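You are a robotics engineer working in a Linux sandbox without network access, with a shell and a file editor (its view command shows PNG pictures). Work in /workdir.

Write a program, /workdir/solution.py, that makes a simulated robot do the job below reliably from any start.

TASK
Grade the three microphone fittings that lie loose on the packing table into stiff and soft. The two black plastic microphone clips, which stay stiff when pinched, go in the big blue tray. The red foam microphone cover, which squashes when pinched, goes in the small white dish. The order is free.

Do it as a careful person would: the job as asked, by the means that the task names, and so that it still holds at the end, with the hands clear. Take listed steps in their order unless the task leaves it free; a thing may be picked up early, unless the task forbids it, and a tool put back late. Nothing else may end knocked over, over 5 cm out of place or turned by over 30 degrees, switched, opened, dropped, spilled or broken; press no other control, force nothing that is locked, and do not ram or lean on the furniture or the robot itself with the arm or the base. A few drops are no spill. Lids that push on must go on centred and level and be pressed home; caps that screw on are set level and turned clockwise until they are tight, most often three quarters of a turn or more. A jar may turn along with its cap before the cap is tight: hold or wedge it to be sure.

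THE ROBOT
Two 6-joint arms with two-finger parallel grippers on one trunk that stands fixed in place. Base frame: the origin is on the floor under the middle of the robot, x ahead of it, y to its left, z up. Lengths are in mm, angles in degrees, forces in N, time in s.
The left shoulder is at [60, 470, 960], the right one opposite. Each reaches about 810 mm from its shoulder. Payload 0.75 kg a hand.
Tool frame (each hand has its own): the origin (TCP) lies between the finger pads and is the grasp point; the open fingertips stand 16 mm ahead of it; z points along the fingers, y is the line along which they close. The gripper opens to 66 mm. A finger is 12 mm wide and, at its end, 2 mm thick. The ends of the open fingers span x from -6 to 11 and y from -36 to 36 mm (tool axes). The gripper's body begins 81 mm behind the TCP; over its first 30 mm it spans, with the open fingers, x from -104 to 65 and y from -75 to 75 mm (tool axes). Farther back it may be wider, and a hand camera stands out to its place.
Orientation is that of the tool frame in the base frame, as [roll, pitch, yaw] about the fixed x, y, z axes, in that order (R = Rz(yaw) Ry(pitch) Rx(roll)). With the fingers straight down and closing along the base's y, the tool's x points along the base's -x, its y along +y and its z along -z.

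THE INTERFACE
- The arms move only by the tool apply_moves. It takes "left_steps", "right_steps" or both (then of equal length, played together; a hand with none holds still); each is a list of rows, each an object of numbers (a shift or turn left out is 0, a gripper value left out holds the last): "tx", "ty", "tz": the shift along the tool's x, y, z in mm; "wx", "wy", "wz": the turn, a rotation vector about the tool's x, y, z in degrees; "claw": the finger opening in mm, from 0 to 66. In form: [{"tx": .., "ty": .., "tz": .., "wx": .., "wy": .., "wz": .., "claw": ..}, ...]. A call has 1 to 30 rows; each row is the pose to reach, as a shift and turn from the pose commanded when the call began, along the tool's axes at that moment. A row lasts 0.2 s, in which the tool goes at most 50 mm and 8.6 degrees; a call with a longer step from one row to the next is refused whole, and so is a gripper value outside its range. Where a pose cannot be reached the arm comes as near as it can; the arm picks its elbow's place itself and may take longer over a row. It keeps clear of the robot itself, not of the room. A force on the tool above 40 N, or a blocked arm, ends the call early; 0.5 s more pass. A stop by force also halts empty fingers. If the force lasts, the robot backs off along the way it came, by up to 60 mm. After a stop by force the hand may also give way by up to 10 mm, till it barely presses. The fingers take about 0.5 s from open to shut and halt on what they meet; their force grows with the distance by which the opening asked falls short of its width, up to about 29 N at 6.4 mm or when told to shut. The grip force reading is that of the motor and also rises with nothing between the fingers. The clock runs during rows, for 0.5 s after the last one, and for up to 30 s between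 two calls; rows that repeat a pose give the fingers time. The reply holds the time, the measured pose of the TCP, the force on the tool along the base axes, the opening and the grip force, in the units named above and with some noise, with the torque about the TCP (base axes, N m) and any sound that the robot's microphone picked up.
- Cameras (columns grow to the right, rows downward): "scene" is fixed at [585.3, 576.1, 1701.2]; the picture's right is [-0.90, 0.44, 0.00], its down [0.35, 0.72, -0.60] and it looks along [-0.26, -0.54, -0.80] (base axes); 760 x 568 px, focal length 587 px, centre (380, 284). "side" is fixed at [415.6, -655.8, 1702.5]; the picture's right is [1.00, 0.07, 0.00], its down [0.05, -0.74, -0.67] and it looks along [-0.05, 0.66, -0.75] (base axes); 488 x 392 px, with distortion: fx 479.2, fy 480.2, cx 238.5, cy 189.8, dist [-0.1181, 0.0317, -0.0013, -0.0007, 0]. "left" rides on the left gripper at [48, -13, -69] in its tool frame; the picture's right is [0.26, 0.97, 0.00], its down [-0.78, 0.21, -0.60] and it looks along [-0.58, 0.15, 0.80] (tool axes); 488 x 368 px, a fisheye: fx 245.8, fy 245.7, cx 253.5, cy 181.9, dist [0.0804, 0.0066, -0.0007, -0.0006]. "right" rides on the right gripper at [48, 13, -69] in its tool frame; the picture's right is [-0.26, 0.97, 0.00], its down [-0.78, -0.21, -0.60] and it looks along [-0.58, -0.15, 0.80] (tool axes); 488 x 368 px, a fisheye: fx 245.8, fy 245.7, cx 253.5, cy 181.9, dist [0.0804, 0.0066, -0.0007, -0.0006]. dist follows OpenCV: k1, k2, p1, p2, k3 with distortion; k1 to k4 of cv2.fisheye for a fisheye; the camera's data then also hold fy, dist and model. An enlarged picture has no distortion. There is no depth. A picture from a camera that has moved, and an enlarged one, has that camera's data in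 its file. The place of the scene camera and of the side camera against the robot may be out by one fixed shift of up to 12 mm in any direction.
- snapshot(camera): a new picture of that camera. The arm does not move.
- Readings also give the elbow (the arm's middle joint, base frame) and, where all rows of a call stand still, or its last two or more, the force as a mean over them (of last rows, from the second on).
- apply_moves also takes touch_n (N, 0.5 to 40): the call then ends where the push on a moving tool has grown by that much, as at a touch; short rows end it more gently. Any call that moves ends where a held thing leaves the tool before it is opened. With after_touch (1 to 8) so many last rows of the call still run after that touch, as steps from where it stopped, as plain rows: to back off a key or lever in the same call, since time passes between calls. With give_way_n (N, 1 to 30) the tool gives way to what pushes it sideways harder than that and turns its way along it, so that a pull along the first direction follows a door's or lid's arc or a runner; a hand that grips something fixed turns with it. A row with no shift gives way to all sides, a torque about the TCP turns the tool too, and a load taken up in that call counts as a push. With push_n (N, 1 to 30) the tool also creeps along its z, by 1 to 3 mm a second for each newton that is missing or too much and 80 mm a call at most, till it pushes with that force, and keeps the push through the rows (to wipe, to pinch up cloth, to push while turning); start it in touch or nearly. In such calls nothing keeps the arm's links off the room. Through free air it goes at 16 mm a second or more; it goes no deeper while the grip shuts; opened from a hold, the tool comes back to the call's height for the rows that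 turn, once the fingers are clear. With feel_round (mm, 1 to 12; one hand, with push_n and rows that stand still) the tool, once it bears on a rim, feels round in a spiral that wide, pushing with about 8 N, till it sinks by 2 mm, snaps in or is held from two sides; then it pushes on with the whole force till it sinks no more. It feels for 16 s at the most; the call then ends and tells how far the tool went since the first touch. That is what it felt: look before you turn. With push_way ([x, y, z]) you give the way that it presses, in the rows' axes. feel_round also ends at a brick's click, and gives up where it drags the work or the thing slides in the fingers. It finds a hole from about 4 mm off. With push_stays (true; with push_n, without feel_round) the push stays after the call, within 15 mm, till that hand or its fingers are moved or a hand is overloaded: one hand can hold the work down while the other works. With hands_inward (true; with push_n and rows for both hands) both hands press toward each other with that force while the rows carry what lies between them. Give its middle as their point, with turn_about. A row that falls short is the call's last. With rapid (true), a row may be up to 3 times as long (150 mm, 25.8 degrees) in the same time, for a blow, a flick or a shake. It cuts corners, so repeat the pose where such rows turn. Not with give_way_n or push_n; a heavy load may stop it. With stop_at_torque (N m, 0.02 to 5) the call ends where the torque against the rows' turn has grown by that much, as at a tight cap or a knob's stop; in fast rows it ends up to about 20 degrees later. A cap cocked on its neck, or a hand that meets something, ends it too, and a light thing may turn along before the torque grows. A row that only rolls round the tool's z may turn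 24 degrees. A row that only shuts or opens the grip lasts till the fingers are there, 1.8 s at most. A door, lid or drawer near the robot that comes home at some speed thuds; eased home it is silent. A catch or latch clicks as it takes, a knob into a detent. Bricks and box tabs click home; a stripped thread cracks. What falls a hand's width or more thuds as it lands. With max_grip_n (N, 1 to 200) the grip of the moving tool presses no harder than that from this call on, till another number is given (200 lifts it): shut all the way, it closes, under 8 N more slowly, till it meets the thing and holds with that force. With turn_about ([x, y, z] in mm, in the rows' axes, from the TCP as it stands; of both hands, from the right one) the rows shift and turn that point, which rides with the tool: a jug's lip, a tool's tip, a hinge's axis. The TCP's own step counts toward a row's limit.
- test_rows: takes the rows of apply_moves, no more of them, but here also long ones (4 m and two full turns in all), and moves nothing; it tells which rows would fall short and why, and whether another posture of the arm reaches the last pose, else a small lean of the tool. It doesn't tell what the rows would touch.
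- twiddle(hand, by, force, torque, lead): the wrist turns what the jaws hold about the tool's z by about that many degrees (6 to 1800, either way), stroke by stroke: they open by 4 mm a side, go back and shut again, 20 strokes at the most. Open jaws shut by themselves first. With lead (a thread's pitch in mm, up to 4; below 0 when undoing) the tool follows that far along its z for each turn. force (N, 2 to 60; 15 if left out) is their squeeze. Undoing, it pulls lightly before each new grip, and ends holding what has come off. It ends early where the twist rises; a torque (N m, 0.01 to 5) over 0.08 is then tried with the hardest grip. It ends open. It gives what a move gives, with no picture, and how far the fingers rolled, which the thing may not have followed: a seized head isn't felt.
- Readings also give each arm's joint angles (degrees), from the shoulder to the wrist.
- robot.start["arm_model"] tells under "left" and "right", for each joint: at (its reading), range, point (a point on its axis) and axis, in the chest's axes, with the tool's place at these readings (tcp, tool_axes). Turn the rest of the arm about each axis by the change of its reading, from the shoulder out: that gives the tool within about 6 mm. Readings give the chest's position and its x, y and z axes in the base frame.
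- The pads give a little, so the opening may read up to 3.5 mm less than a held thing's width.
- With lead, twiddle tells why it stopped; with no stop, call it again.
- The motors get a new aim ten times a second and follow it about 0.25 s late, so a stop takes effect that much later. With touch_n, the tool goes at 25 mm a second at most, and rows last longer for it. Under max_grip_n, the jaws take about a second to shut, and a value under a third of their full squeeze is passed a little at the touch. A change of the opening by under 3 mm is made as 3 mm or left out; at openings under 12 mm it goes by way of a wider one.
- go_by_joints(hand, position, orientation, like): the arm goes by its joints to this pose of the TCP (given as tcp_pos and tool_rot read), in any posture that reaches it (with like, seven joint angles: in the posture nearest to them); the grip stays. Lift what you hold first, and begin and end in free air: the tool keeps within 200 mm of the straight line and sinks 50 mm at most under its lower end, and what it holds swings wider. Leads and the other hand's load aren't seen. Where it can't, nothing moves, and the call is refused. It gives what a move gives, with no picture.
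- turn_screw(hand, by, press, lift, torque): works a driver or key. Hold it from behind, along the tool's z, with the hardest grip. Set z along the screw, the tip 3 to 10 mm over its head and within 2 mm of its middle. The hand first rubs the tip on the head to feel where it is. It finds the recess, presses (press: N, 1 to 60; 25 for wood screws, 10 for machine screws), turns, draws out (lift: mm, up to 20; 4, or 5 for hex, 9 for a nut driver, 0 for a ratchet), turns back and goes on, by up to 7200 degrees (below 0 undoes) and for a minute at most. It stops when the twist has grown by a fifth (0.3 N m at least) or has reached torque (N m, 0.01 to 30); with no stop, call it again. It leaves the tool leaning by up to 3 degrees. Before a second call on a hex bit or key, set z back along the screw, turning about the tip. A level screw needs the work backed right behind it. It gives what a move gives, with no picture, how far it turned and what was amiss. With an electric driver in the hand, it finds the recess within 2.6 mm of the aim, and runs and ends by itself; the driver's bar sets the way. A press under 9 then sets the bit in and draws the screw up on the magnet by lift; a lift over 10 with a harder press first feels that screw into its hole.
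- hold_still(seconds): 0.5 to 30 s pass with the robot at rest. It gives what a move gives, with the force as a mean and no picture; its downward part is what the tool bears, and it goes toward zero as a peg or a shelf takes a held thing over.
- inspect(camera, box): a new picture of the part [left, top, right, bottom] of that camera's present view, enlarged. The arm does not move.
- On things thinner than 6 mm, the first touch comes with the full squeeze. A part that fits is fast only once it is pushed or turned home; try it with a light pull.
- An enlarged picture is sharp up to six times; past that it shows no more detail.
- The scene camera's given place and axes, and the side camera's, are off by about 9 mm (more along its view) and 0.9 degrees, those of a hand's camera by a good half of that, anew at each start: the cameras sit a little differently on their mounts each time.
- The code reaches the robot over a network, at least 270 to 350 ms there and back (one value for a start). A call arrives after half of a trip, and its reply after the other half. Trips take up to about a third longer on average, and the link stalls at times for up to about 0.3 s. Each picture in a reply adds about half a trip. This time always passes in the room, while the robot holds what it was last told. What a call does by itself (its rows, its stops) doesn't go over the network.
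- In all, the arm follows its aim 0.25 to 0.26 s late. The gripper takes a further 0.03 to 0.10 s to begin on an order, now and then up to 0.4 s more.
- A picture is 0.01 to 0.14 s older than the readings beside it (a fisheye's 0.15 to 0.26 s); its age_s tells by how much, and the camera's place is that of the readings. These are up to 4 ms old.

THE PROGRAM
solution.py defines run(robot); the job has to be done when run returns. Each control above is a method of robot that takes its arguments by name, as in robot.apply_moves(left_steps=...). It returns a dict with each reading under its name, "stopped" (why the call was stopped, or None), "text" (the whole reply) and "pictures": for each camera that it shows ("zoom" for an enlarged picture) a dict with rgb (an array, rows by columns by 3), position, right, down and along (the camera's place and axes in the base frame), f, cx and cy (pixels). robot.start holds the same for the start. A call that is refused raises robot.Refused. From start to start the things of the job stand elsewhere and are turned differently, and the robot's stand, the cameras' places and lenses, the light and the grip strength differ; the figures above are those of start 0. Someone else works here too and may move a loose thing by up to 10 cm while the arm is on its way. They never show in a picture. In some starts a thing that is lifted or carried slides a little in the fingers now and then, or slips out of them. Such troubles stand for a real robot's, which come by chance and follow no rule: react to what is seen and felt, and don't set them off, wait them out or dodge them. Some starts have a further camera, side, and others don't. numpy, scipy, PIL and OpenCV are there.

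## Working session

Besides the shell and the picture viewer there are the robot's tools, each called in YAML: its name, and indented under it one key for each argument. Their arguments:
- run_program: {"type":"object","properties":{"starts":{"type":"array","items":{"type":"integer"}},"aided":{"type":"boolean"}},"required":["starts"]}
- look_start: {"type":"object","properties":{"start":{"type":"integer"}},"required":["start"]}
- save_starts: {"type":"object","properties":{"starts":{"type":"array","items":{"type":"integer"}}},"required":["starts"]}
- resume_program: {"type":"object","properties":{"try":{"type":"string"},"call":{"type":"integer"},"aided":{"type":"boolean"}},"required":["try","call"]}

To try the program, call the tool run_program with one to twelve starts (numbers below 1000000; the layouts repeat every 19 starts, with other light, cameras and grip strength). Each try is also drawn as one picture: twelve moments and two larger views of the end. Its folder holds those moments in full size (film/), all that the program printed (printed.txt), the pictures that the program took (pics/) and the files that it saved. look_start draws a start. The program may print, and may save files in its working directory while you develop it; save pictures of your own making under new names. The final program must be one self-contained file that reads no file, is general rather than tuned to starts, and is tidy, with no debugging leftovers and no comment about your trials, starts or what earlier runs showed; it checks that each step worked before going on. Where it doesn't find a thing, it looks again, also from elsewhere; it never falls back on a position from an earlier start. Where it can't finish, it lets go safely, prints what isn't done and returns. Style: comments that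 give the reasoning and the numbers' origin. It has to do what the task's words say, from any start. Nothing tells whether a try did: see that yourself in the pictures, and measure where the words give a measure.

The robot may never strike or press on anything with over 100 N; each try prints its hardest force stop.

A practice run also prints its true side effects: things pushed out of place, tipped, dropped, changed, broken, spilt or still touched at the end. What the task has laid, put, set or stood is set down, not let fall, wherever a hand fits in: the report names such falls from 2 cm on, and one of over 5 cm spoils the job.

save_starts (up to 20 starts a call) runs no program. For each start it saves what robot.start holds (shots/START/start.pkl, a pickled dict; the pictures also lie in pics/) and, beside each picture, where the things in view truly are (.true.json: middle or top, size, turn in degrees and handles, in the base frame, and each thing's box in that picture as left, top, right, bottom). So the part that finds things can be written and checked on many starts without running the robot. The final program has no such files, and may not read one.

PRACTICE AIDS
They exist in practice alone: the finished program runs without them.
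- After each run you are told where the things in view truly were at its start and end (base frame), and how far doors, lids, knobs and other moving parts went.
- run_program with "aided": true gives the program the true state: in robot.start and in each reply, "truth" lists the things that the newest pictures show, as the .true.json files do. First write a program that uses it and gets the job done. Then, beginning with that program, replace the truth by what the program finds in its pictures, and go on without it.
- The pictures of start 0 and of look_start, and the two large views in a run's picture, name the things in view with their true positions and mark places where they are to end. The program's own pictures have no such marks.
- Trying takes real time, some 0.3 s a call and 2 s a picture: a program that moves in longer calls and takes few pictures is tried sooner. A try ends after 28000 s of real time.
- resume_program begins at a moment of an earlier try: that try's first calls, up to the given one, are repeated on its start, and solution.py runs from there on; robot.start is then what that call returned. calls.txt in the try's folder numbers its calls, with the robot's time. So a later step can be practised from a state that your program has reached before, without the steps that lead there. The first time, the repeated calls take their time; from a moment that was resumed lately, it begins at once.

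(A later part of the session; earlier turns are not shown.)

run_program:
  starts: [1000,1001,1002,1003,1005,1006,1010,1014,1018,1015]

```text
start 1000: the program ran to its end; ended at 186 s after 98 calls; force stops 0; side effects: none; picture: runs/015_start1000/film.png
truly, at the start (base frame, mm): microphone clip middle [414.0, 137.0, 878.0], turned -95.0 degrees; outgoing mail tray top [470.0, -110.0, 863.0], turned 90.0 degrees; microphone clip middle [505.0, 168.0, 878.0], turned -49.0 degrees; foam windscreen middle [420.0, 220.0, 895.0]; pick dish top [420.0, 360.0, 863.0], turned 90.0 degrees; outgoing mail tray middle [470.0, -110.0, 885.0], turned 90.0 degrees; pick dish middle [420.0, 360.0, 867.0], turned 90.0 degrees; rubber stamp middle [415.0, -330.0, 896.0], turned -90.0 degrees; postal scale tare key middle [657.0, 80.0, 893.0], slid to -0.0 (shut 0.0, open 3.0)
truly, at the end (base frame, mm): microphone clip middle [479.0, -29.0, 881.0], turned -175.0 degrees; outgoing mail tray top [470.0, -110.0, 863.0], turned 90.0 degrees; microphone clip middle [438.0, -56.0, 881.0], turned -147.0 degrees; foam windscreen middle [423.0, 359.0, 898.0]; pick dish top [420.0, 360.0, 863.0], turned 90.0 degrees; rubber stamp middle [415.0, -430.0, 896.0], turned -90.0 degrees; rubber stamp middle [415.0, -330.0, 896.0], turned -90.0 degrees; pick dish middle [420.0, 360.0, 867.0], turned 90.0 degrees; print transfer middle [385.0, 700.0, 860.0], its own corners [[335.0, 765.0, 860.0], [335.0, 635.0, 860.0], [435.0, 635.0, 860.0], [435.0, 765.0, 860.0]], 100% lying open; sealer timer knob middle [556.0, 628.0, 885.0], turned to 0.0 degrees (shut 0.0, open 270.0); ink pad middle [585.0, -360.0, 868.0], turned -90.0 degrees; sealer arm middle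 [714.0, 610.0, 992.0], turned to -0.0 degrees (shut 0.0, open 22.0)
truly, parts that move: postal scale tare key slides from 0 (shut) to 3 (open) mm: -0 at the start, -0 to -0 on the way, -0 at the end; sealer timer knob turns from 0 (shut) to 270 (open) degrees: 0 at the start, 0 to 0 on the way, 0 at the end; sealer arm turns from 0 (shut) to 22 (open) degrees: -0 at the start, -0 to -0 on the way, -0 at the end; postal scale power key slides from 0 (shut) to 3 (open) mm: -0 at the start, -0 to -0 on the way, -0 at the end; postage print key slides from 0 (shut) to 3 (open) mm: -0 at the start, -0 to -0 on the way, -0 at the end; scale pan slides from 0 (shut) to 10 (open) mm: 0.6 at the start, 0.6 to 0.6 on the way, 0.6 at the end
The foam cover, 60 mm wide, pinches to 6 mm: soft.
The clip, 34 mm wide, pinches to 33 mm: stiff.
The clip, 34 mm wide, pinches to 33 mm: stiff.
Trying again, as something is in the way of the clip.
Done: 1 of 1 foam cover(s) in the white dish.
Done: 2 of 2 clip(s) in the blue tray.

start 1001: the program ran to its end; ended at 169 s after 86 calls; force stops 0; side effects: none; picture: runs/015_start1001/film.png
truly, at the start (base frame, mm): microphone clip middle [486.0, 74.0, 878.0], turned -131.0 degrees; outgoing mail tray top [470.0, -160.0, 863.0], turned 90.0 degrees; microphone clip middle [564.0, 174.0, 878.0], turned -85.0 degrees; foam windscreen middle [420.0, 170.0, 895.0]; pick dish top [420.0, 310.0, 863.0], turned 90.0 degrees; pick dish middle [420.0, 310.0, 867.0], turned 90.0 degrees; outgoing mail tray middle [470.0, -160.0, 885.0], turned 90.0 degrees; rubber stamp middle [415.0, -380.0, 896.0], turned -90.0 degrees; postal scale power key middle [657.0, 190.0, 893.0], slid to -0.0 (shut 0.0, open 3.0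); postal scale tare key middle [657.0, 30.0, 893.0], slid to -0.0 (shut 0.0, open 3.0)
truly, at the end (base frame, mm): microphone clip middle [503.0, -97.0, 881.0], turned -164.0 degrees; outgoing mail tray top [470.0, -160.0, 863.0], turned 90.0 degrees; microphone clip middle [427.0, -92.0, 881.0], turned -150.0 degrees; foam windscreen middle [425.0, 311.0, 898.0]; pick dish top [420.0, 310.0, 863.0], turned 90.0 degrees; rubber stamp middle [415.0, -480.0, 896.0], turned -90.0 degrees; rubber stamp middle [415.0, -380.0, 896.0], turned -90.0 degrees; print transfer middle [385.0, 650.0, 860.0], its own corners [[335.0, 715.0, 860.0], [335.0, 585.0, 860.0], [435.0, 585.0, 860.0], [435.0, 715.0, 860.0]], 100% lying open; sealer timer knob middle [556.0, 578.0, 885.0], turned to 0.0 degrees (shut 0.0, open 270.0); pick dish middle [420.0, 310.0, 867.0], turned 90.0 degrees; ink pad middle [585.0, -410.0, 868.0], turned -90.0 degrees; outgoing mail tray middle [470.0, -160.0, 885.0], turned 90.0 degrees; sealer arm middle [714.0, 560.0, 992.0], turned to -0.0 degrees (shut 0.0, open 22.0)
truly, parts that move: postal scale power key slides from 0 (shut) to 3 (open) mm: -0 at the start, -0 to -0 on the way, -0 at the end; postal scale tare key slides from 0 (shut) to 3 (open) mm: -0 at the start, -0 to -0 on the way, -0 at the end; sealer timer knob turns from 0 (shut) to 270 (open) degrees: 0 at the start, 0 to 0 on the way, 0 at the end; sealer arm turns from 0 (shut) to 22 (open) degrees: -0 at the start, -0 to -0 on the way, -0 at the end; postage print key slides from 0 (shut) to 3 (open) mm: -0 at the start, -0 to -0 on the way, -0 at the end; scale pan slides from 0 (shut) to 10 (open) mm: 0.6 at the start, 0.6 to 0.6 on the way, 0.6 at the end
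The foam cover, 60 mm wide, pinches to 7 mm: soft.
The clip, 34 mm wide, pinches to 33 mm: stiff.
The clip, 34 mm wide, pinches to 33 mm: stiff.
Done: 1 of 1 foam cover(s) in the white dish.
Done: 2 of 2 clip(s) in the blue tray.

start 1002: the program ran to its end; ended at 170 s after 85 calls; force stops 0; side effects: none; picture: runs/015_start1002/film.png
truly, at the start (base frame, mm): microphone clip middle [312.0, 139.0, 878.0], turned -62.0 degrees; outgoing mail tray top [470.0, -110.0, 863.0], turned 90.0 degrees; microphone clip middle [483.0, 233.0, 878.0], turned 171.0 degrees; foam windscreen middle [420.0, 220.0, 895.0]; pick dish top [420.0, 360.0, 863.0], turned 90.0 degrees; pick dish middle [420.0, 360.0, 867.0], turned 90.0 degrees; outgoing mail tray middle [470.0, -110.0, 885.0], turned 90.0 degrees; rubber stamp middle [415.0, -330.0, 896.0], turned -90.0 degrees; postal scale power key middle [657.0, 240.0, 893.0], slid to -0.0 (shut 0.0, open 3.0); postal scale tare key middle [657.0, 80.0, 893.0], slid to -0.0 (shut 0.0, open 3.0)
truly, at the end (base frame, mm): microphone clip middle [487.0, -27.0, 881.0], turned -158.0 degrees; outgoing mail tray top [470.0, -110.0, 863.0], turned 90.0 degrees; microphone clip middle [427.0, -38.0, 881.0], turned -142.0 degrees; foam windscreen middle [425.0, 362.0, 898.0]; pick dish top [420.0, 360.0, 863.0], turned 90.0 degrees; rubber stamp middle [415.0, -430.0, 896.0], turned -90.0 degrees; rubber stamp middle [415.0, -330.0, 896.0], turned -90.0 degrees; print transfer middle [385.0, 700.0, 860.0], its own corners [[335.0, 765.0, 860.0], [335.0, 635.0, 860.0], [435.0, 635.0, 860.0], [435.0, 765.0, 860.0]], 100% lying open; pick dish middle [420.0, 360.0, 867.0], turned 90.0 degrees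; sealer timer knob middle [556.0, 628.0, 885.0], turned to 0.0 degrees (shut 0.0, open 270.0); ink pad middle [585.0, -360.0, 868.0], turned -90.0 degrees; sealer arm middle [714.0, 610.0, 992.0], turned to -0.0 degrees (shut 0.0, open 22.0)
truly, parts that move: postal scale power key slides from 0 (shut) to 3 (open) mm: -0 at the start, -0 to -0 on the way, -0 at the end; postal scale tare key slides from 0 (shut) to 3 (open) mm: -0 at the start, -0 to -0 on the way, -0 at the end; sealer timer knob turns from 0 (shut) to 270 (open) degrees: 0 at the start, 0 to 0 on the way, 0 at the end; sealer arm turns from 0 (shut) to 22 (open) degrees: -0 at the start, -0 to -0 on the way, -0 at the end; postage print key slides from 0 (shut) to 3 (open) mm: -0 at the start, -0 to -0 on the way, -0 at the end; scale pan slides from 0 (shut) to 10 (open) mm: 0.6 at the start, 0.6 to 0.6 on the way, 0.6 at the end
The foam cover, 60 mm wide, pinches to 7 mm: soft.
The clip, 34 mm wide, pinches to 33 mm: stiff.
The clip, 34 mm wide, pinches to 33 mm: stiff.
Done: 1 of 1 foam cover(s) in the white dish.
Done: 2 of 2 clip(s) in the blue tray.

start 1003: the program ran to its end; ended at 177 s after 85 calls; force stops 0; side effects: none; picture: runs/015_start1003/film.png
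truly, at the start (base frame, mm): microphone clip middle [368.0, 43.0, 878.0], turned 28.0 degrees; outgoing mail tray top [470.0, -160.0, 863.0], turned 90.0 degrees; microphone clip middle [500.0, 40.0, 878.0], turned -50.0 degrees; foam windscreen middle [420.0, 170.0, 895.0]; pick dish top [420.0, 310.0, 863.0], turned 90.0 degrees; pick dish middle [420.0, 310.0, 867.0], turned 90.0 degrees; outgoing mail tray middle [470.0, -160.0, 885.0], turned 90.0 degrees; rubber stamp middle [415.0, -380.0, 896.0], turned -90.0 degrees; postal scale power key middle [657.0, 190.0, 893.0], slid to -0.0 (shut 0.0, open 3.0); postal scale tare key middle [657.0, 30.0, 893.0], slid to -0.0 (shut 0.0, open 3.0)
truly, at the end (base frame, mm): microphone clip middle [422.0, -80.0, 881.0], turned 33.0 degrees; outgoing mail tray top [470.0, -160.0, 863.0], turned 90.0 degrees; microphone clip middle [466.0, -166.0, 881.0], turned -161.0 degrees; foam windscreen middle [421.0, 310.0, 898.0]; pick dish top [420.0, 310.0, 863.0], turned 90.0 degrees; rubber stamp middle [415.0, -480.0, 896.0], turned -90.0 degrees; rubber stamp middle [415.0, -380.0, 896.0], turned -90.0 degrees; print transfer middle [385.0, 650.0, 860.0], its own corners [[335.0, 715.0, 860.0], [335.0, 585.0, 860.0], [435.0, 585.0, 860.0], [435.0, 715.0, 860.0]], 100% lying open; sealer timer knob middle [556.0, 578.0, 885.0], turned to 0.0 degrees (shut 0.0, open 270.0); pick dish middle [420.0, 310.0, 867.0], turned 90.0 degrees; ink pad middle [585.0, -410.0, 868.0], turned -90.0 degrees; outgoing mail tray middle [470.0, -160.0, 885.0], turned 90.0 degrees; sealer arm middle [714.0, 560.0, 992.0], turned to -0.0 degrees (shut 0.0, open 22.0)
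truly, parts that move: postal scale power key slides from 0 (shut) to 3 (open) mm: -0 at the start, -0 to -0 on the way, -0 at the end; postal scale tare key slides from 0 (shut) to 3 (open) mm: -0 at the start, -0 to -0 on the way, -0 at the end; sealer timer knob turns from 0 (shut) to 270 (open) degrees: 0 at the start, 0 to 0 on the way, 0 at the end; sealer arm turns from 0 (shut) to 22 (open) degrees: -0 at the start, -0 to -0 on the way, -0 at the end; postage print key slides from 0 (shut) to 3 (open) mm: -0 at the start, -0 to -0 on the way, -0 at the end; scale pan slides from 0 (shut) to 10 (open) mm: 0.6 at the start, 0.6 to 0.6 on the way, 0.6 at the end
The foam cover, 60 mm wide, pinches to 7 mm: soft.
The clip, 34 mm wide, pinches to 35 mm: stiff.
The clip, 34 mm wide, pinches to 33 mm: stiff.
Done: 1 of 1 foam cover(s) in the white dish.
Done: 2 of 2 clip(s) in the blue tray.

start 1005: the program ran to its end; ended at 161 s after 80 calls; force stops 0; side effects: none; picture: runs/015_start1005/film.png
truly, at the start (base frame, mm): microphone clip middle [405.0, 120.0, 878.0], turned 95.0 degrees; outgoing mail tray top [470.0, -110.0, 863.0], turned 90.0 degrees; microphone clip middle [592.0, 154.0, 878.0], turned 172.0 degrees; foam windscreen middle [420.0, 220.0, 895.0]; pick dish top [420.0, 360.0, 863.0], turned 90.0 degrees; outgoing mail tray middle [470.0, -110.0, 885.0], turned 90.0 degrees; pick dish middle [420.0, 360.0, 867.0], turned 90.0 degrees; rubber stamp middle [415.0, -330.0, 896.0], turned -90.0 degrees; postal scale tare key middle [657.0, 80.0, 893.0], slid to -0.0 (shut 0.0, open 3.0); postal scale power key middle [657.0, 240.0, 893.0], slid to -0.0 (shut 0.0, open 3.0)
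truly, at the end (base frame, mm): microphone clip middle [484.0, -13.0, 881.0], turned 37.0 degrees; outgoing mail tray top [470.0, -110.0, 863.0], turned 90.0 degrees; microphone clip middle [432.0, -42.0, 881.0], turned -147.0 degrees; foam windscreen middle [423.0, 359.0, 898.0]; pick dish top [420.0, 360.0, 863.0], turned 90.0 degrees; rubber stamp middle [415.0, -430.0, 896.0], turned -90.0 degrees; rubber stamp middle [415.0, -330.0, 896.0], turned -90.0 degrees; print transfer middle [385.0, 700.0, 860.0], its own corners [[335.0, 765.0, 860.0], [335.0, 635.0, 860.0], [435.0, 635.0, 860.0], [435.0, 765.0, 860.0]], 100% lying open; pick dish middle [420.0, 360.0, 867.0], turned 90.0 degrees; sealer timer knob middle [556.0, 628.0, 885.0], turned to 0.0 degrees (shut 0.0, open 270.0); ink pad middle [585.0, -360.0, 868.0], turned -90.0 degrees; sealer arm middle [714.0, 610.0, 992.0], turned to -0.0 degrees (shut 0.0, open 22.0)
truly, parts that move: postal scale tare key slides from 0 (shut) to 3 (open) mm: -0 at the start, -0 to -0 on the way, -0 at the end; postal scale power key slides from 0 (shut) to 3 (open) mm: -0 at the start, -0 to -0 on the way, -0 at the end; sealer timer knob turns from 0 (shut) to 270 (open) degrees: 0 at the start, 0 to 0 on the way, 0 at the end; sealer arm turns from 0 (shut) to 22 (open) degrees: -0 at the start, -0 to -0 on the way, -0 at the end; postage print key slides from 0 (shut) to 3 (open) mm: -0 at the start, -0 to -0 on the way, -0 at the end; scale pan slides from 0 (shut) to 10 (open) mm: 0.6 at the start, 0.6 to 0.6 on the way, 0.6 at the end
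The foam cover, 60 mm wide, pinches to 6 mm: soft.
The clip, 34 mm wide, pinches to 33 mm: stiff.
The clip, 34 mm wide, pinches to 33 mm: stiff.
Done: 1 of 1 foam cover(s) in the white dish.
Done: 2 of 2 clip(s) in the blue tray.

start 1006: the program ran to its end; ended at 176 s after 91 calls; force stops 1, the hardest at 40 N; side effects: none; picture: runs/015_start1006/film.png
truly, at the start (base frame, mm): microphone clip middle [380.0, 104.0, 878.0], turned -134.0 degrees; outgoing mail tray top [470.0, -110.0, 863.0], turned 90.0 degrees; microphone clip middle [576.0, 242.0, 878.0], turned -45.0 degrees; foam windscreen middle [420.0, 220.0, 895.0]; pick dish top [420.0, 360.0, 863.0], turned 90.0 degrees; pick dish middle [420.0, 360.0, 867.0], turned 90.0 degrees; outgoing mail tray middle [470.0, -110.0, 885.0], turned 90.0 degrees; postal scale power key middle [657.0, 240.0, 893.0], slid to -0.0 (shut 0.0, open 3.0); rubber stamp middle [415.0, -330.0, 896.0], turned -90.0 degrees; postal scale tare key middle [657.0, 80.0, 893.0], slid to -0.0 (shut 0.0, open 3.0)
truly, at the end (base frame, mm): microphone clip middle [426.0, -35.0, 881.0], turned -140.0 degrees; outgoing mail tray top [470.0, -110.0, 863.0], turned 90.0 degrees; microphone clip middle [491.0, -34.0, 881.0], turned -173.0 degrees; foam windscreen middle [421.0, 361.0, 898.0]; pick dish top [420.0, 360.0, 863.0], turned 90.0 degrees; rubber stamp middle [415.0, -430.0, 896.0], turned -90.0 degrees; rubber stamp middle [415.0, -330.0, 896.0], turned -90.0 degrees; pick dish middle [420.0, 360.0, 867.0], turned 90.0 degrees; print transfer middle [385.0, 700.0, 860.0], its own corners [[335.0, 765.0, 860.0], [335.0, 635.0, 860.0], [435.0, 635.0, 860.0], [435.0, 765.0, 860.0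]], 100% lying open; sealer timer knob middle [556.0, 628.0, 885.0], turned to 0.0 degrees (shut 0.0, open 270.0); ink pad middle [585.0, -360.0, 868.0], turned -90.0 degrees; sealer arm middle [714.0, 610.0, 992.0], turned to -0.0 degrees (shut 0.0, open 22.0)
truly, parts that move: postal scale power key slides from 0 (shut) to 3 (open) mm: -0 at the start, -0 to -0 on the way, -0 at the end; postal scale tare key slides from 0 (shut) to 3 (open) mm: -0 at the start, -0 to -0 on the way, -0 at the end; sealer timer knob turns from 0 (shut) to 270 (open) degrees: 0 at the start, 0 to 0 on the way, 0 at the end; sealer arm turns from 0 (shut) to 22 (open) degrees: -0 at the start, -0 to -0 on the way, -0 at the end; postage print key slides from 0 (shut) to 3 (open) mm: -0 at the start, -0 to -0 on the way, -0 at the end; scale pan slides from 0 (shut) to 10 (open) mm: 0.6 at the start, 0.6 to 0.6 on the way, 0.6 at the end
The foam cover, 60 mm wide, pinches to 7 mm: soft.
The clip, 34 mm wide, pinches to 33 mm: stiff.
The clip, 34 mm wide, pinches to 33 mm: stiff.
Trying again, as the left hand was stopped in row 2 (left hand): the force on the tool passed its limit at 40 N (the readings are from after the stop); the commanded pose is now the measured one.
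Done: 1 of 1 foam cover(s) in the white dish.
Done: 2 of 2 clip(s) in the blue tray.

start 1010: the program ran to its end; ended at 171 s after 85 calls; force stops 0; side effects: none; picture: runs/015_start1010/film.png
truly, at the start (base frame, mm): microphone clip middle [392.0, 131.0, 878.0], turned -129.0 degrees; outgoing mail tray top [470.0, -110.0, 863.0], turned 90.0 degrees; microphone clip middle [507.0, 187.0, 878.0], turned 159.0 degrees; foam windscreen middle [420.0, 220.0, 895.0]; pick dish top [420.0, 360.0, 863.0], turned 90.0 degrees; pick dish middle [420.0, 360.0, 867.0], turned 90.0 degrees; rubber stamp middle [415.0, -430.0, 896.0], turned -90.0 degrees; rubber stamp middle [415.0, -330.0, 896.0], turned -90.0 degrees; postal scale power key middle [657.0, 240.0, 893.0], slid to -0.0 (shut 0.0, open 3.0); ink pad middle [585.0, -360.0, 868.0], turned -90.0 degrees; postal scale tare key middle [657.0, 80.0, 893.0], slid to -0.0 (shut 0.0, open 3.0); outgoing mail tray middle [470.0, -110.0, 885.0], turned 90.0 degrees
truly, at the end (base frame, mm): microphone clip middle [425.0, -36.0, 881.0], turned -145.0 degrees; outgoing mail tray top [470.0, -110.0, 863.0], turned 90.0 degrees; microphone clip middle [484.0, -27.0, 881.0], turned -175.0 degrees; foam windscreen middle [421.0, 361.0, 898.0]; pick dish top [420.0, 360.0, 863.0], turned 90.0 degrees; rubber stamp middle [415.0, -430.0, 896.0], turned -90.0 degrees; rubber stamp middle [415.0, -330.0, 896.0], turned -90.0 degrees; pick dish middle [420.0, 360.0, 867.0], turned 90.0 degrees; print transfer middle [385.0, 700.0, 860.0], its own corners [[335.0, 765.0, 860.0], [335.0, 635.0, 860.0], [435.0, 635.0, 860.0], [435.0, 765.0, 860.0]], 100% lying open; sealer timer knob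 middle [556.0, 628.0, 885.0], turned to 0.0 degrees (shut 0.0, open 270.0); ink pad middle [585.0, -360.0, 868.0], turned -90.0 degrees; sealer arm middle [714.0, 610.0, 992.0], turned to -0.0 degrees (shut 0.0, open 22.0)
truly, parts that move: postal scale power key slides from 0 (shut) to 3 (open) mm: -0 at the start, -0 to -0 on the way, -0 at the end; postal scale tare key slides from 0 (shut) to 3 (open) mm: -0 at the start, -0 to -0 on the way, -0 at the end; sealer timer knob turns from 0 (shut) to 270 (open) degrees: 0 at the start, 0 to 0 on the way, 0 at the end; sealer arm turns from 0 (shut) to 22 (open) degrees: -0 at the start, -0 to -0 on the way, -0 at the end; postage print key slides from 0 (shut) to 3 (open) mm: -0 at the start, -0 to -0 on the way, -0 at the end; scale pan slides from 0 (shut) to 10 (open) mm: 0.6 at the start, 0.6 to 0.6 on the way, 0.6 at the end
The foam cover, 60 mm wide, pinches to 13 mm: soft.
The clip, 34 mm wide, pinches to 33 mm: stiff.
The clip, 34 mm wide, pinches to 33 mm: stiff.
Done: 1 of 1 foam cover(s) in the white dish.
Done: 2 of 2 clip(s) in the blue tray.

start 1014: the program ran to its end; ended at 191 s after 92 calls; force stops 1, the hardest at 40 N; side effects: none; picture: runs/015_start1014/film.png
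truly, at the start (base frame, mm): microphone clip middle [446.0, 75.0, 878.0], turned 110.0 degrees; outgoing mail tray top [520.0, -160.0, 863.0], turned 90.0 degrees; microphone clip middle [595.0, 109.0, 878.0], turned -38.0 degrees; foam windscreen middle [470.0, 170.0, 895.0]; pick dish top [470.0, 310.0, 863.0], turned 90.0 degrees; pick dish middle [470.0, 310.0, 867.0], turned 90.0 degrees; outgoing mail tray middle [520.0, -160.0, 885.0], turned 90.0 degrees; rubber stamp middle [465.0, -380.0, 896.0], turned -90.0 degrees
truly, at the end (base frame, mm): microphone clip middle [535.0, -79.0, 881.0], turned 21.0 degrees; outgoing mail tray top [520.0, -160.0, 863.0], turned 90.0 degrees; microphone clip middle [480.0, -98.0, 881.0], turned -142.0 degrees; foam windscreen middle [477.0, 315.0, 898.0]; pick dish top [470.0, 310.0, 863.0], turned 90.0 degrees; rubber stamp middle [465.0, -480.0, 896.0], turned -90.0 degrees; rubber stamp middle [465.0, -380.0, 896.0], turned -90.0 degrees; print transfer middle [435.0, 650.0, 860.0], its own corners [[385.0, 715.0, 860.0], [385.0, 585.0, 860.0], [485.0, 585.0, 860.0], [485.0, 715.0, 860.0]], 100% lying open; pick dish middle [470.0, 310.0, 867.0], turned 90.0 degrees; sealer timer knob middle [606.0, 578.0, 885.0], turned to 0.0 degrees (shut 0.0, open 270.0); ink pad middle [635.0, -410.0, 868.0], turned -90.0 degrees; outgoing mail tray middle [520.0, -160.0, 885.0], turned 90.0 degrees
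truly, parts that move: postal scale tare key slides from 0 (shut) to 3 (open) mm: -0 at the start, -0 to -0 on the way, -0 at the end; postal scale power key slides from 0 (shut) to 3 (open) mm: -0 at the start, -0 to -0 on the way, -0 at the end; sealer arm turns from 0 (shut) to 22 (open) degrees: -0 at the start, -0 to -0 on the way, -0 at the end; sealer timer knob turns from 0 (shut) to 270 (open) degrees: 0 at the start, 0 to 0 on the way, 0 at the end; scale pan slides from 0 (shut) to 10 (open) mm: 0.6 at the start, 0.6 to 0.6 on the way, 0.6 at the end; postage print key slides from 0 (shut) to 3 (open) mm: -0 at the start, -0 to -0 on the way, -0 at the end
The foam cover, 60 mm wide, pinches to 9 mm: soft.
The clip, 34 mm wide, pinches to 33 mm: stiff.
The clip, 34 mm wide, pinches to 34 mm: stiff.
Done: 1 of 1 foam cover(s) in the white dish.
Done: 2 of 2 clip(s) in the blue tray.

start 1018: the program ran to its end; ended at 351 s after 205 calls; force stops 22, the hardest at 40 N; side effects: none; picture: runs/015_start1018/film.png
truly, at the start (base frame, mm): microphone clip middle [442.0, 98.0, 878.0], turned -73.0 degrees; outgoing mail tray top [520.0, -160.0, 863.0], turned 90.0 degrees; microphone clip middle [574.0, 46.0, 878.0], turned 3.0 degrees; foam windscreen middle [470.0, 170.0, 895.0]; pick dish top [470.0, 310.0, 863.0], turned 90.0 degrees; pick dish middle [470.0, 310.0, 867.0], turned 90.0 degrees; outgoing mail tray middle [520.0, -160.0, 885.0], turned 90.0 degrees; rubber stamp middle [465.0, -380.0, 896.0], turned -90.0 degrees
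truly, at the end (base frame, mm): microphone clip middle [442.0, 98.0, 878.0], turned -73.0 degrees; outgoing mail tray top [517.0, -156.0, 863.0], turned 90.0 degrees; microphone clip middle [575.0, 54.0, 878.0], turned 7.0 degrees; foam windscreen middle [474.0, 310.0, 898.0]; pick dish top [470.0, 310.0, 863.0], turned 90.0 degrees; rubber stamp middle [465.0, -480.0, 896.0], turned -90.0 degrees; rubber stamp middle [465.0, -380.0, 896.0], turned -90.0 degrees; print transfer middle [435.0, 650.0, 860.0], its own corners [[385.0, 715.0, 860.0], [385.0, 585.0, 860.0], [485.0, 585.0, 860.0], [485.0, 715.0, 860.0]], 100% lying open; pick dish middle [470.0, 310.0, 867.0], turned 90.0 degrees; sealer timer knob middle [606.0, 578.0, 885.0], turned to 0.0 degrees (shut 0.0, open 270.0); ink pad middle [635.0, -410.0, 868.0], turned -90.0 degrees; outgoing mail tray middle [517.0, -156.0, 885.0], turned 90.0 degrees
truly, parts that move: sealer timer knob turns from 0 (shut) to 270 (open) degrees: 0 at the start, 0 to 0 on the way, 0 at the end; postal scale tare key slides from 0 (shut) to 3 (open) mm: -0 at the start, -0 to -0 on the way, -0 at the end; postal scale power key slides from 0 (shut) to 3 (open) mm: -0 at the start, -0 to -0 on the way, -0 at the end; postage print key slides from 0 (shut) to 3 (open) mm: -0 at the start, -0 to -0 on the way, -0 at the end; sealer arm turns from 0 (shut) to 22 (open) degrees: -0 at the start, -0 to -0 on the way, -0 at the end; scale pan slides from 0 (shut) to 10 (open) mm: 0.6 at the start, 0.6 to 0.6 on the way, 0.6 at the end
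ter the stop); the commanded pose is now the measured one.
Trying again, as the left hand was stopped in row 3 (left hand): the force on the tool passed its limit at 40 N (the readings are from after the stop); the commanded pose is now the measured one.
Trying again, as the left hand was stopped in row 3 (left hand): the force on the tool passed its limit at 40 N (the readings are from after the stop); the commanded pose is now the measured one.
Trying again, as the left hand was stopped in row 3 (left hand): the force on the tool passed its limit at 40 N (the readings are from after the stop); the commanded pose is now the measured one.
Trying again, as the left hand was stopped in row 3 (left hand): the force on the tool passed its limit at 40 N (the readings are from after the stop); the commanded pose is now the measured one.
Trying again, as the left hand was stopped in row 3 (left hand): the force on the tool passed its limit at 40 N (the readings are from after the stop); the commanded pose is now the measured one.
Trying again, as the left hand was stopped in row 3 (left hand): the force on the tool passed its limit at 40 N (the readings are from after the stop); the commanded pose is now the measured one.
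Trying again, as the left hand was stopped in row 3 (left hand): the force on the tool passed its limit at 40 N (the readings are from after the stop); the commanded pose is now the measured one.
Trying again, as the left hand was stopped in row 3 (left hand): the force on the tool passed its limit at 40 N (the readings are from after the stop); the commanded pose is now the measured one.
Trying again, as the left hand was stopped in row 3 (left hand): the force on the tool passed its limit at 40 N (the readings are from after the stop); the commanded pose is now the measured one.
Trying again, as the left hand was stopped in row 3 (left hand): the force on the tool passed its limit at 40 N (the readings are from after the stop); the commanded pose is now the measured one.
Trying again, as the left hand was stopped in row 3 (left hand): the force on the tool passed its limit at 40 N (the readings are from after the stop); the commanded pose is now the measured one.
Trying again, as the left hand was stopped in row 3 (left hand): the force on the tool passed its limit at 40 N (the readings are from after the stop); the commanded pose is now the measured one.
Done: 1 of 1 foam cover(s) in the white dish.
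Not done: 0 of 2 clip(s) in the blue tray.

start 1015: the program ran to its end; ended at 164 s after 82 calls; force stops 0; side effects: none; picture: runs/015_start1015/film.png
truly, at the start (base frame, mm): microphone clip middle [325.0, 88.0, 878.0], turned -135.0 degrees; outgoing mail tray top [470.0, -110.0, 863.0], turned 90.0 degrees; microphone clip middle [539.0, 244.0, 878.0], turned -70.0 degrees; foam windscreen middle [420.0, 220.0, 895.0]; pick dish top [420.0, 360.0, 863.0], turned 90.0 degrees; pick dish middle [420.0, 360.0, 867.0], turned 90.0 degrees; outgoing mail tray middle [470.0, -110.0, 885.0], turned 90.0 degrees; rubber stamp middle [415.0, -330.0, 896.0], turned -90.0 degrees; postal scale power key middle [657.0, 240.0, 893.0], slid to -0.0 (shut 0.0, open 3.0); sealer timer knob middle [556.0, 628.0, 885.0], turned to 0.0 degrees (shut 0.0, open 270.0); print transfer middle [385.0, 700.0, 860.0], its own corners [[335.0, 765.0, 860.0], [335.0, 635.0, 860.0], [435.0, 635.0, 860.0], [435.0, 765.0, 860.0]], 100% lying open; postal scale tare key middle [657.0, 80.0, 893.0], slid to -0.0 (shut 0.0, open 3.0)
truly, at the end (base frame, mm): microphone clip middle [487.0, -29.0, 881.0], turned -172.0 degrees; outgoing mail tray top [470.0, -110.0, 863.0], turned 90.0 degrees; microphone clip middle [428.0, -36.0, 881.0], turned -143.0 degrees; foam windscreen middle [421.0, 357.0, 898.0]; pick dish top [420.0, 360.0, 863.0], turned 90.0 degrees; rubber stamp middle [415.0, -430.0, 896.0], turned -90.0 degrees; rubber stamp middle [415.0, -330.0, 896.0], turned -90.0 degrees; print transfer middle [385.0, 700.0, 860.0], its own corners [[335.0, 765.0, 860.0], [335.0, 635.0, 860.0], [435.0, 635.0, 860.0], [435.0, 765.0, 860.0]],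 100% lying open; pick dish middle [420.0, 360.0, 867.0], turned 90.0 degrees; sealer timer knob middle [556.0, 628.0, 885.0], turned to 0.0 degrees (shut 0.0, open 270.0); ink pad middle [585.0, -360.0, 868.0], turned -90.0 degrees; sealer arm middle [714.0, 610.0, 992.0], turned to -0.0 degrees (shut 0.0, open 22.0)
truly, parts that move: postal scale power key slides from 0 (shut) to 3 (open) mm: -0 at the start, -0 to -0 on the way, -0 at the end; sealer timer knob turns from 0 (shut) to 270 (open) degrees: 0 at the start, 0 to 0 on the way, 0 at the end; postal scale tare key slides from 0 (shut) to 3 (open) mm: -0 at the start, -0 to -0 on the way, -0 at the end; sealer arm turns from 0 (shut) to 22 (open) degrees: -0 at the start, -0 to -0 on the way, -0 at the end; postage print key slides from 0 (shut) to 3 (open) mm: -0 at the start, -0 to -0 on the way, -0 at the end; scale pan slides from 0 (shut) to 10 (open) mm: 0.6 at the start, 0.6 to 0.6 on the way, 0.6 at the end
The foam cover, 60 mm wide, pinches to 5 mm: soft.
The clip, 34 mm wide, pinches to 33 mm: stiff.
The clip, 34 mm wide, pinches to 33 mm: stiff.
Done: 1 of 1 foam cover(s) in the white dish.
Done: 2 of 2 clip(s) in the blue tray.
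```

```bash
cd /workdir/dev; cut -c1-230 ../runs/015_start1018/out.txt | head -150
```

```text
   glide 1 [ 280 -430 1130    0    0    0] D 998 miss [ 3.2 -1.5 -2.5] 0.9deg F 13 gap 65.9 q6 9 t 2.8
== search call 1
   glide 2 [ 300  520 1130    0    0    0] D 444 miss [-0.2  0.4 -4.5] 0.9deg F 11 gap 65.9 q6 -12 t 6.0
   glide 5 [ 425   30 1077  -20  -16  -52] D 568 miss [-1.2  5.1 -0.3] 0.9deg F 24 gap 65.9 q6 -1 t 11.0
     found [(0, 579.6, 51.8, 3, 0.95, 1.0, 41)] clip
LOOK 0 call 6 err [ 5.9  4.6 -2.4] (539.9, -158.7, 91, 0.93, 0.84) None [('clip', 0, 579.6, 51.8, 3, 0.95)]
   glide 7 [ 486  333 1092    2    6  -19] D 572 miss [ 4.2 -7.   0.7] 1.0deg F 27 gap 65.9 q6 -2 t 21.0
     found [(0, 487.4, 176.7, -4, 0.82, 0.74, 30)] foam cover
     found [(0, 463.6, 102.0, -74, 0.73, 1.0, 39)] clip
LOOK 1 call 8 err [ 5.9  4.6 -2.4] (539.9, -158.7, 91, 0.93, 0.1) (484.7, 315.2, 92, 0.96) [('clip', 0, 579.6, 51.8, 3, 0.95), ('foam cover', 0, 487.4, 176.7, -4, 0.82), ('clip', 0, 463.6, 102.0, -74, 0.73)]
     found [(0, 479.5, 184.1, -2, 0.96, 1.0, 27), (0, 610.0, -350.9, 0, 0.61, 1.0, 49)] foam cover
     found [(0, 452.3, 112.6, -74, 0.91, 1.0, 31), (0, 582.6, 61.8, 3, 0.85, 1.0, 32)] clip
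     found [(0, 469.2, 166.8, 9, 0.95, 1.0, 40), (1, 596.1, -388.0, -174, 0.59, 1.0, 8)] foam cover
     found [(0, 440.4, 96.0, -73, 0.92, 1.0, 37), (0, 571.0, 43.4, 3, 0.89, 1.0, 33)] clip
   glide 9 [504 322 993   2   6 -20] D 541 miss [-1.   2.3  3.4] 0.3deg F 7 gap 65.9 q6 -4 t 29.6
     found [(0, 484.2, 172.4, 2, 0.72, 0.64, 42)] foam cover
LOOK 2 call 10 err [ 5.9  4.6 -2.4] (539.9, -158.7, 91, 0.93, 0.0) (479.5, 310.7, 92, 0.96) [('clip', 0, 579.6, 51.8, 3, 0.95), ('foam cover', 0, 487.4, 176.7, -4, 0.82), ('clip', 0, 463.6, 102.0, -74, 0.73)]
== pick call 10
  grasp [490 176 926   0   0 -19] roll 0 twist 15 room 12
   glide 11 [ 490  176 1016    0    0  -19] D 576 miss [-0.9  2.1 -5.5] 0.7deg F 27 gap 65.9 q6 13 t 33.7
     found [(0, 475.3, 169.4, -1, 0.94, 1.0, 11)] foam cover
     found [(0, 451.7, 96.7, -72, 0.83, 1.0, 24)] clip
LOOK 3 call 12 err [ 4.3  4.5 -2.4] (539.9, -158.7, 91, 0.93, 0.13) (479.5, 310.7, 92, 0.96) [('clip', 0, 579.6, 51.8, 3, 0.95), ('foam cover', 0, 475.3, 169.4, -1, 0.94), ('clip', 0, 451.7, 96.7, -72, 0.83)]
  grasp [478 168 926   0   0 -21] roll 0 twist 15 room 12
   glide 13 [478 168 966   0   0 -21] D 551 miss [  2.4  -2.4 -11.8] 1.7deg F 23 gap 65.9 q6 13 t 38.3
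   glide 14 [478 168 966   0   0 -21] D 551 miss [-1.2 -1.  -5.8] 0.7deg F 27 gap 65.9 q6 12 t 39.4
     found [(0, 472.1, 168.4, -2, 0.93, 1.0, 18)] foam cover
     found [(0, 585.9, 48.7, 4, 0.82, 0.62, 54), (0, 449.1, 95.1, -72, 0.8, 0.93, 30)] clip
LOOK 4 call 15 err [ 3.5  4.5 -2.3] (539.9, -158.7, 91, 0.93, 0.12) (479.5, 310.7, 92, 0.96) [('clip', 0, 579.6, 51.8, 3, 0.95), ('foam cover', 0, 472.1, 168.4, -2, 0.93), ('clip', 0, 449.1, 95.1, -72, 0.8)]
  grasp [474 167 926   0   0 -21] roll 0 twist 15 room 12
   glide 16 [474 167 926   0   0 -21] D 536 miss [1.2 0.8 6.4] 0.7deg F 20 gap 65.9 q6 12 t 45.7
   glide 17 [474 167 926   0   0 -21] D 536 miss [0.5 0.8 3. ] 0.7deg F 18 gap 65.9 q6 12 t 46.7
   call 18  ({'claw': 0.0}, {'max_grip_n': 8.0}) gap 6.7 F 6.8  {}
PRINT The foam cover, 60 mm wide, pinches to 7 mm: soft.
== place call 18
  release [482 310 929   0   0 -21] ('foam cover', 0, 479.5, 310.7, -1, 0.0) tilt 0 room 48
   glide 19 [474 168 983   0   0 -21] D 553 miss [ -0.8  -0.5 -13.8] 1.3deg F 9 gap 6.7 q6 13 t 55.1
   glide 20 [474 168 983   0   0 -21] D 553 miss [-1.  -0.1 -0.2] 0.2deg F 8 gap 6.7 q6 13 t 56.2
   glide 21 [482 310 983   0   0 -21] D 504 miss [3.6 0.9 6.1] 1.1deg F 23 gap 6.7 q6 -4 t 58.8
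     found [(0, 459.7, 96.3, -74, 0.83, 0.75, 51)] clip
LOOK 5 call 22 err [ 3.5  4.5 -2.3] (539.9, -158.7, 91, 0.93, 0.06) (477.6, 310.6, 93, 1.0) [('clip', 0, 579.6, 51.8, 3, 0.95), ('clip', 0, 459.7, 96.3, -74, 0.83)]
  release [480 310 929   0   0 -21] ('foam cover', 0, 477.6, 310.6, -1, 0.0) tilt 0 room 48
   glide 23 [480 310 953   0   0 -21] D 490 miss [0.1 0.1 6.6] 0.8deg F 15 gap 6.7 q6 -4 t 62.8
== set_down call 23
   glide 24 [480 310 959   0   0 -21] D 492 miss [-1.8  0.5 -0.7] 0.5deg F 11 gap 6.7 q6 -3 t 63.9
   glide 25 [480 310 925   0   0 -21] D 480 miss [ 2.6 -0.7 12.4] 1.2deg F 7 gap 6.7 q6 -4 t 65.8
   call 26  ({'claw': 0.0}, {'max_grip_n': 3.0}) gap 6.3 F 6.4  {}
   glide 27 [480 310 925   0   0 -21] D 480 miss [ 0.2 -1.4  2.7] 0.4deg F 8 gap 7.1 q6 -4 t 68.5
   call 28  ({'claw': 66.0}, {'max_grip_n': 200}) gap 65.9 F 0.0  {}
   glide 29 [480 309 985   0   0 -21] D 503 miss [ -2.5   0.3 -22. ] 2.7deg F 9 gap 65.9 q6 -3 t 71.7
   glide 30 [480 309 985   0   0 -21] D 503 miss [-0.4  0.7  0.5] 0.4deg F 9 gap 65.9 q6 -3 t 73.0
   call 31  ({'claw': 66.0}, {'max_grip_n': 200}) gap 65.9 F 0.0  {}
== check_home call 32
   glide 33 [ 478  324 1120    1    4  -21] D 581 miss [-4.2  0.8 14.6] 2.6deg F 26 gap 65.9 q6 -2 t 76.4
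     found [(0, 488.8, 314.8, 2, 0.97, 1.0, 12)] foam cover
     found [(0, 464.2, 104.0, -74, 0.93, 1.0, 35)] clip
LOOK 6 call 34 err [ 3.5  4.5 -2.3] (539.9, -158.7, 91, 0.93, 0.17) (486.0, 316.5, 91, 0.98) [('clip', 0, 579.6, 51.8, 3, 0.95), ('clip', 0, 459.7, 96.3, -74, 0.83), ('foam cover', 0, 488.8, 314.8, 2, 0.97)]
== pick call 34
  grasp [579  43 899 -40  -5 -86] roll -3 twist -47 room 12
   glide 35 [572 100 990 -40  -5 -86] D 578 miss [-0.7  4.7 -2.1] 1.2deg F 27 gap 65.9 q6 -68 t 82.5
   glide 36 [572 100 967 -40  -5 -86] D 571 miss [ 2.6 -1.6  6.2] 0.8deg F 7 gap 65.9 q6 -71 t 83.7
     found [(0, 581.0, 44.2, 5, 0.92, 1.0, 53)] clip
LOOK 7 call 37 err [-3.   3.1 -1.7] (537.0, -162.4, 93, 0.97, 0.75) (486.0, 316.5, 91, 0.98) [('clip', 0, 459.7, 96.3, -74, 0.83), ('foam cover', 0, 488.8, 314.8, 2, 0.97), ('clip', 0, 581.0, 44.2, 5, 0.92)]
  grasp [581  36 898 -43  -8 -83] roll -3 twist -43 room 12
   glide 38 [577  63 927 -43  -8 -83] D 572 miss [-0.4 -0.4 -1.7] 0.2deg F 6 gap 65.9 q6 -71 t 87.2
   call 39  ({'claw': 50.0}, {'max_grip_n': 200}) gap 50.0 F 0.0  {}
     found [(0, 580.2, 47.4, 5, 0.92, 1.0, 59)] clip
LOOK 8 call 40 err [-4.7  3.9 -2.2] (535.3, -161.1, 91, 0.9, 0.63) (486.0, 316.5, 91, 0.98) [('clip', 0, 459.7, 96.3, -74, 0.83), ('foam cover', 0, 488.8, 314.8, 2, 0.97), ('clip', 0, 580.2, 47.4, 5, 0.92)]
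  grasp [580  38 899 -40  -6 -84] roll -3 twist -45 room 12
   glide 41 [580  38 899 -40  -6 -84] D 592 miss [-1.1  0.1 -3.4] 0.3deg F 32 gap 50.0 q6 -65 t 93.8
   call 42  ({'claw': 0.0}, {'max_grip_n': 200}) gap 33.0 F 33.4  {}
PRINT The clip, 34 mm wide, pinches to 33 mm: stiff.
== place call 42
  release [ 518 -144  911  -48  -37  -52] ('clip', 0, 516.5, -142.9, 38, 0.0) tilt 20 room 8
   glide 43 [580  38 979 -44 -10 -86] D 591 miss [ -0.5  -0.9 -33.1] 3.1deg F 9 gap 33.0 q6 -63 t 99.2
   glide 44 [580  38 979 -44 -10 -86] D 591 miss [0.4 0.2 2.8] 0.2deg F 22 gap 33.0 q6 -63 t 100.5
   glide 45 [ 518 -144  979  -52  -40  -52] D 591 miss [-3.1  2.  30.2] 2.0deg F 30 gap 33.0 q6 2 t 103.4
   glide 46 [ 518 -144  979  -52  -40  -52] D 591 miss [ 0.6 -2.7  0.6] 0.5deg F 35 gap 33.0 q6 1 t 104.7
LOOK 9 call 47 err [-4.7  3.9 -2.2] (535.3, -161.1, 91, 0.9, 0.03) (486.0, 316.5, 91, 0.98) [('clip', 0, 459.7, 96.3, -74, 0.83), ('foam cover', 0, 488.8, 314.8, 2, 0.97)]
   call 48   gap 32.8 F 33.5 STOP stopped in row 3 (left hand): the force on the tool passed its limit at 40 N (the readings are from after the stop); the commanded pose is now the measured one {}
PRINT Trying again, as the left hand was stopped in row 3 (left hand): the force on the tool passed its limit at 40 N (the readings are from after the stop); the commanded pose is now the measured one.
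== recover call 48
   call 49  ({'claw': 0.0}, {'max_grip_n': 200}) gap 32.8 F 33.3  {}
== place call 49
  release [ 518 -144  911  -48  -37  -52] ('clip', 0, 516.5, -142.9, 38, 0.0) tilt 20 room 8
   glide 50 [ 509 -128  979  -45  -35  -53] D 591 miss [ -1.1   0.4 -15. ] 1.1deg F 19 gap 32.8 q6 0 t 111.6
   glide 51 [ 509 -128  979  -45  -35  -53] D 591 miss [-0.7 -0.4 -7. ] 0.7deg F 4 gap 32.8 q6 0 t 112.7
   glide 52 [ 518 -144  979  -52  -40  -52] D 591 miss [ 0.9  2.7 22. ] 1.4deg F 32 gap 32.8 q6 2 t 114.0
   glide 53 [ 518 -144  979  -52  -40  -52] D 591 miss [ 1.7 -1.6  2.3] 0.6deg F 25 gap 32.8 q6 1 t 115.3
LOOK 10 call 54 err [-4.7  3.9 -2.2] (535.3, -161.1, 91, 0.9, 0.01) (486.0, 316.5, 91, 0.98) [('clip', 0, 459.7, 96.3, -74, 0.83), ('foam cover', 0, 488.8, 314.8, 2, 0.97)]
   call 55   gap 32.8 F 32.7 STOP stopped in row 3 (left hand): the force on the tool passed its limit at 40 N (the readings are from after the stop); the commanded pose is now the measured one {}
PRINT Trying again, as the left hand was stopped in row 3 (left hand): the force on the tool passed its limit at 40 N (the readings are from after the stop); the commanded pose is now the measured one.
== recover call 55
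   call 56  ({'claw': 0.0}, {'max_grip_n': 200}) gap 32.8 F 32.7  {}
== place call 56
  release [ 518 -144  911  -48  -37  -52] ('clip', 0, 516.5, -142.9, 38, 0.0) tilt 20 room 8
   glide 57 [ 508 -130  979  -46  -35  -52] D 590 miss [ -0.8  -0.3 -13.6] 0.9deg F 22 gap 32.8 q6 0 t 122.3
   glide 58 [ 508 -130  979  -46  -35  -52] D 590 miss [ -0.8  -0.5 -13.1] 0.8deg F 33 gap 32.8 q6 0 t 123.5
   glide 59 [ 508 -130  979  -46  -35  -52] D 590 miss [ 0.6  1.2 -7.9] 1.0deg F 9 gap 32.8 q6 1 t 124.5
   glide 60 [ 518 -144  979  -52  -40  -52] D 591 miss [-0.9  1.3 28. ] 2.0deg F 9 gap 32.8 q6 0 t 125.9
   glide 61 [ 518 -144  979  -52  -40  -52] D 591 miss [ 0.4 -0.9  7.9] 1.0deg F 30 gap 32.8 q6 -0 t 127.2
LOOK 11 call 62 err [-4.7  3.9 -2.2] (535.3, -161.1, 91, 0.9, 0.01) (486.0, 316.5, 91, 0.98) [('clip', 0, 459.7, 96.3, -74, 0.83), ('foam cover', 0, 488.8, 314.8, 2, 0.97)]
   call 63   gap 32.8 F 33.3 STOP stopped in row 3 (left hand): the force on the tool passed its limit at 40 N (the readings are from after the stop); the commanded pose is now the measured one {}
PRINT Trying again, as the left hand was stopped in row 3 (left hand): the force on the tool passed its limit at 40 N (the readings are from after the stop); the commanded pose is now the measured one.
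== recover call 63
   call 64  ({'claw': 0.0}, {'max_grip_n': 200}) gap 32.8 F 33.3  {}
== place call 64
  release [ 518 -144  911  -48  -37  -52] ('clip', 0, 516.5, -142.9, 38, 0.0) tilt 20 room 8
   glide 65 [ 506 -126  979  -45  -35  -52] D 588 miss [ 0.  -1.1 -6. ] 0.1deg F 14 gap 32.8 q6 -0 t 134.3
   glide 66 [ 518 -144  979  -52  -40  -52] D 591 miss [0.3 1.8 5.2] 0.5deg F 33 gap 32.8 q6 2 t 135.6
LOOK 12 call 67 err [-4.7  3.9 -2.2] (535.3, -161.1, 91, 0.9, 0.02) (486.0, 316.5, 91, 0.98) [('clip', 0, 459.7, 96.3, -74, 0.83), ('foam cover', 0, 488.8, 314.8, 2, 0.97)]
   call 68   gap 32.8 F 33.0 STOP stopped in row 3 (left hand): the force on the tool passed its limit at 40 N (the readings are from after the stop); the commanded pose is now the measured one {}
PRINT Trying again, as the left hand was stopped in row 3 (left hand): the force on the tool passed its limit at 40 N (the readings are from after the stop); the commanded pose is now the measured one.
== recover call 68
   call 69  ({'claw': 0.0}, {'max_grip_n': 200}) gap 32.8 F 33.3  {}
== place call 69
  release [ 518 -144  911  -48  -37  -52] ('clip', 0, 516.5, -142.9, 38, 0.0) tilt 20 room 8
   glide 70 [ 506 -124  979  -44  -35  -52] D 588 miss [ -0.7  -0.3 -14.3] 0.7deg F 19 gap 32.8 q6 0 t 142.8
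   glide 71 [ 506 -124  979  -44  -35  -52] D 588 miss [ 0.2 -1.2 -2.6] 0.2deg F 19 gap 32.8 q6 1 t 143.9
   glide 72 [ 518 -144  979  -52  -40  -52] D 591 miss [-0.   2.8 20. ] 0.8deg F 31 gap 32.8 q6 2 t 145.2
   glide 73 [ 518 -144  979  -52  -40  -52] D 591 miss [ 0.8 -1.9  2.5] 0.7deg F 20 gap 32.8 q6 1 t 146.5
LOOK 13 call 74 err [-4.7  3.9 -2.2] (535.3, -161.1, 91, 0.9, 0.02) (486.0, 316.5, 91, 0.98) [('clip', 0, 459.7, 96.3, -74, 0.83), ('foam cover', 0, 488.8, 314.8, 2, 0.97)]
   call 75   gap 32.8 F 32.7 STOP stopped in row 3 (left hand): the force on the tool passed its limit at 40 N (the readings are from after the stop); the commanded pose is now the measured one {}
PRINT Trying again, as the left hand was stopped in row 3 (left hand): the force on the tool passed its limit at 40 N (the readings are from after the stop); the commanded pose is now the measured one.
== recover call 75
   call 76  ({'claw': 0.0}, {'max_grip_n': 200}) gap 32.8 F 33.0  {}
== place call 76
  release [ 518 -144  911  -48  -37  -52] ('clip', 0, 516.5, -142.9, 38, 0.0) tilt 20 room 8
   glide 77 [ 506 -128  979  -45  -35  -52] D 589 miss [  0.   -1.1 -10. ] 0.3deg F 24 gap 32.8 q6 0 t 153.8
   glide 78 [ 506 -128  979  -45  -35  -52] D 589 miss [-0.4 -0.6 -5.5] 0.6deg F 19 gap 32.8 q6 0 t 154.9
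   glide 79 [ 518 -144  979  -52  -40  -52] D 591 miss [-0.9  2.3 17.1] 0.7deg F 31 gap 32.8 q6 2 t 156.2
   glide 80 [ 518 -144  979  -52  -40  -52] D 591 miss [ 0.6 -0.7  0.6] 0.7deg F 24 gap 32.8 q6 1 t 157.3
LOOK 14 call 81 err [-4.7  3.9 -2.2] (535.3, -161.1, 91, 0.9, 0.02) (486.0, 316.5, 91, 0.98) [('clip', 0, 459.7, 96.3, -74, 0.83), ('foam cover', 0, 488.8, 314.8, 2, 0.97)]
   call 82   gap 32.8 F 32.9 STOP stopped in row 3 (left hand): the force on the tool passed its limit at 40 N (the readings are from after the stop); the commanded pose is now the measured one {}
PRINT Trying again, as the left hand was stopped in row 3 (left hand): the force on the tool passed its limit at 40 N (the readings are from after the stop); the commanded pose is now the measured one.
== recover call 82
   call 83  ({'claw': 0.0}, {'max_grip_n': 200}) gap 32.8 F 32.4  {}
== place call 83
  release [ 518 -144  911  -48  -37  -52] ('clip', 0, 516.5, -142.9, 38, 0.0) tilt 20 room 8
   glide 84 [ 506 -126  979  -45  -35  -53] D 588 miss [ 0.3 -1.5 -7.3] 0.2deg F 23 gap 32.8 q6 0 t 164.3
   glide 85 [ 518 -144  979  -52  -40  -52] D 591 miss [0.2 1.2 8.4] 0.2deg F 21 gap 32.8 q6 1 t 165.5
LOOK 15 call 86 err [-4.7  3.9 -2.2] (535.3, -161.1, 91, 0.9, 0.02) (486.0, 316.5, 91, 0.98) [('clip', 0, 459.7, 96.3, -74, 0.83), ('foam cover', 0, 488.8, 314.8, 2, 0.97)]
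   call 87   gap 32.8 F 33.1 STOP stopped in row 3 (left hand): the force on the tool passed its limit at 40 N (the readings are from after the stop); the commanded pose is now the measured one {}
PRINT Trying again, as the left hand was stopped in row 3 (left hand): the force on the tool passed its limit at 40 N (the readings are from after the stop); the commanded pose is now the measured one.
== recover call 87
   call 88  ({'claw': 0.0}, {'max_grip_n': 200}) gap 32.8 F 32.6  {}
== place call 88
  release [ 518 -144  911  -48  -37  -52] ('clip', 0, 516.5, -142.9, 38, 0.0) tilt 20 room 8
   glide 89 [ 507 -128  979  -46  -35  -53] D 588 miss [-0.3  0.1 -9.1] 0.6deg F 26 gap 32.8 q6 0 t 172.8
   glide 90 [ 507 -128  979  -46  -35  -53] D 588 miss [-0.7 -0.1 -5.2] 0.7deg F 22 gap 32.8 q6 0 t 173.9
```

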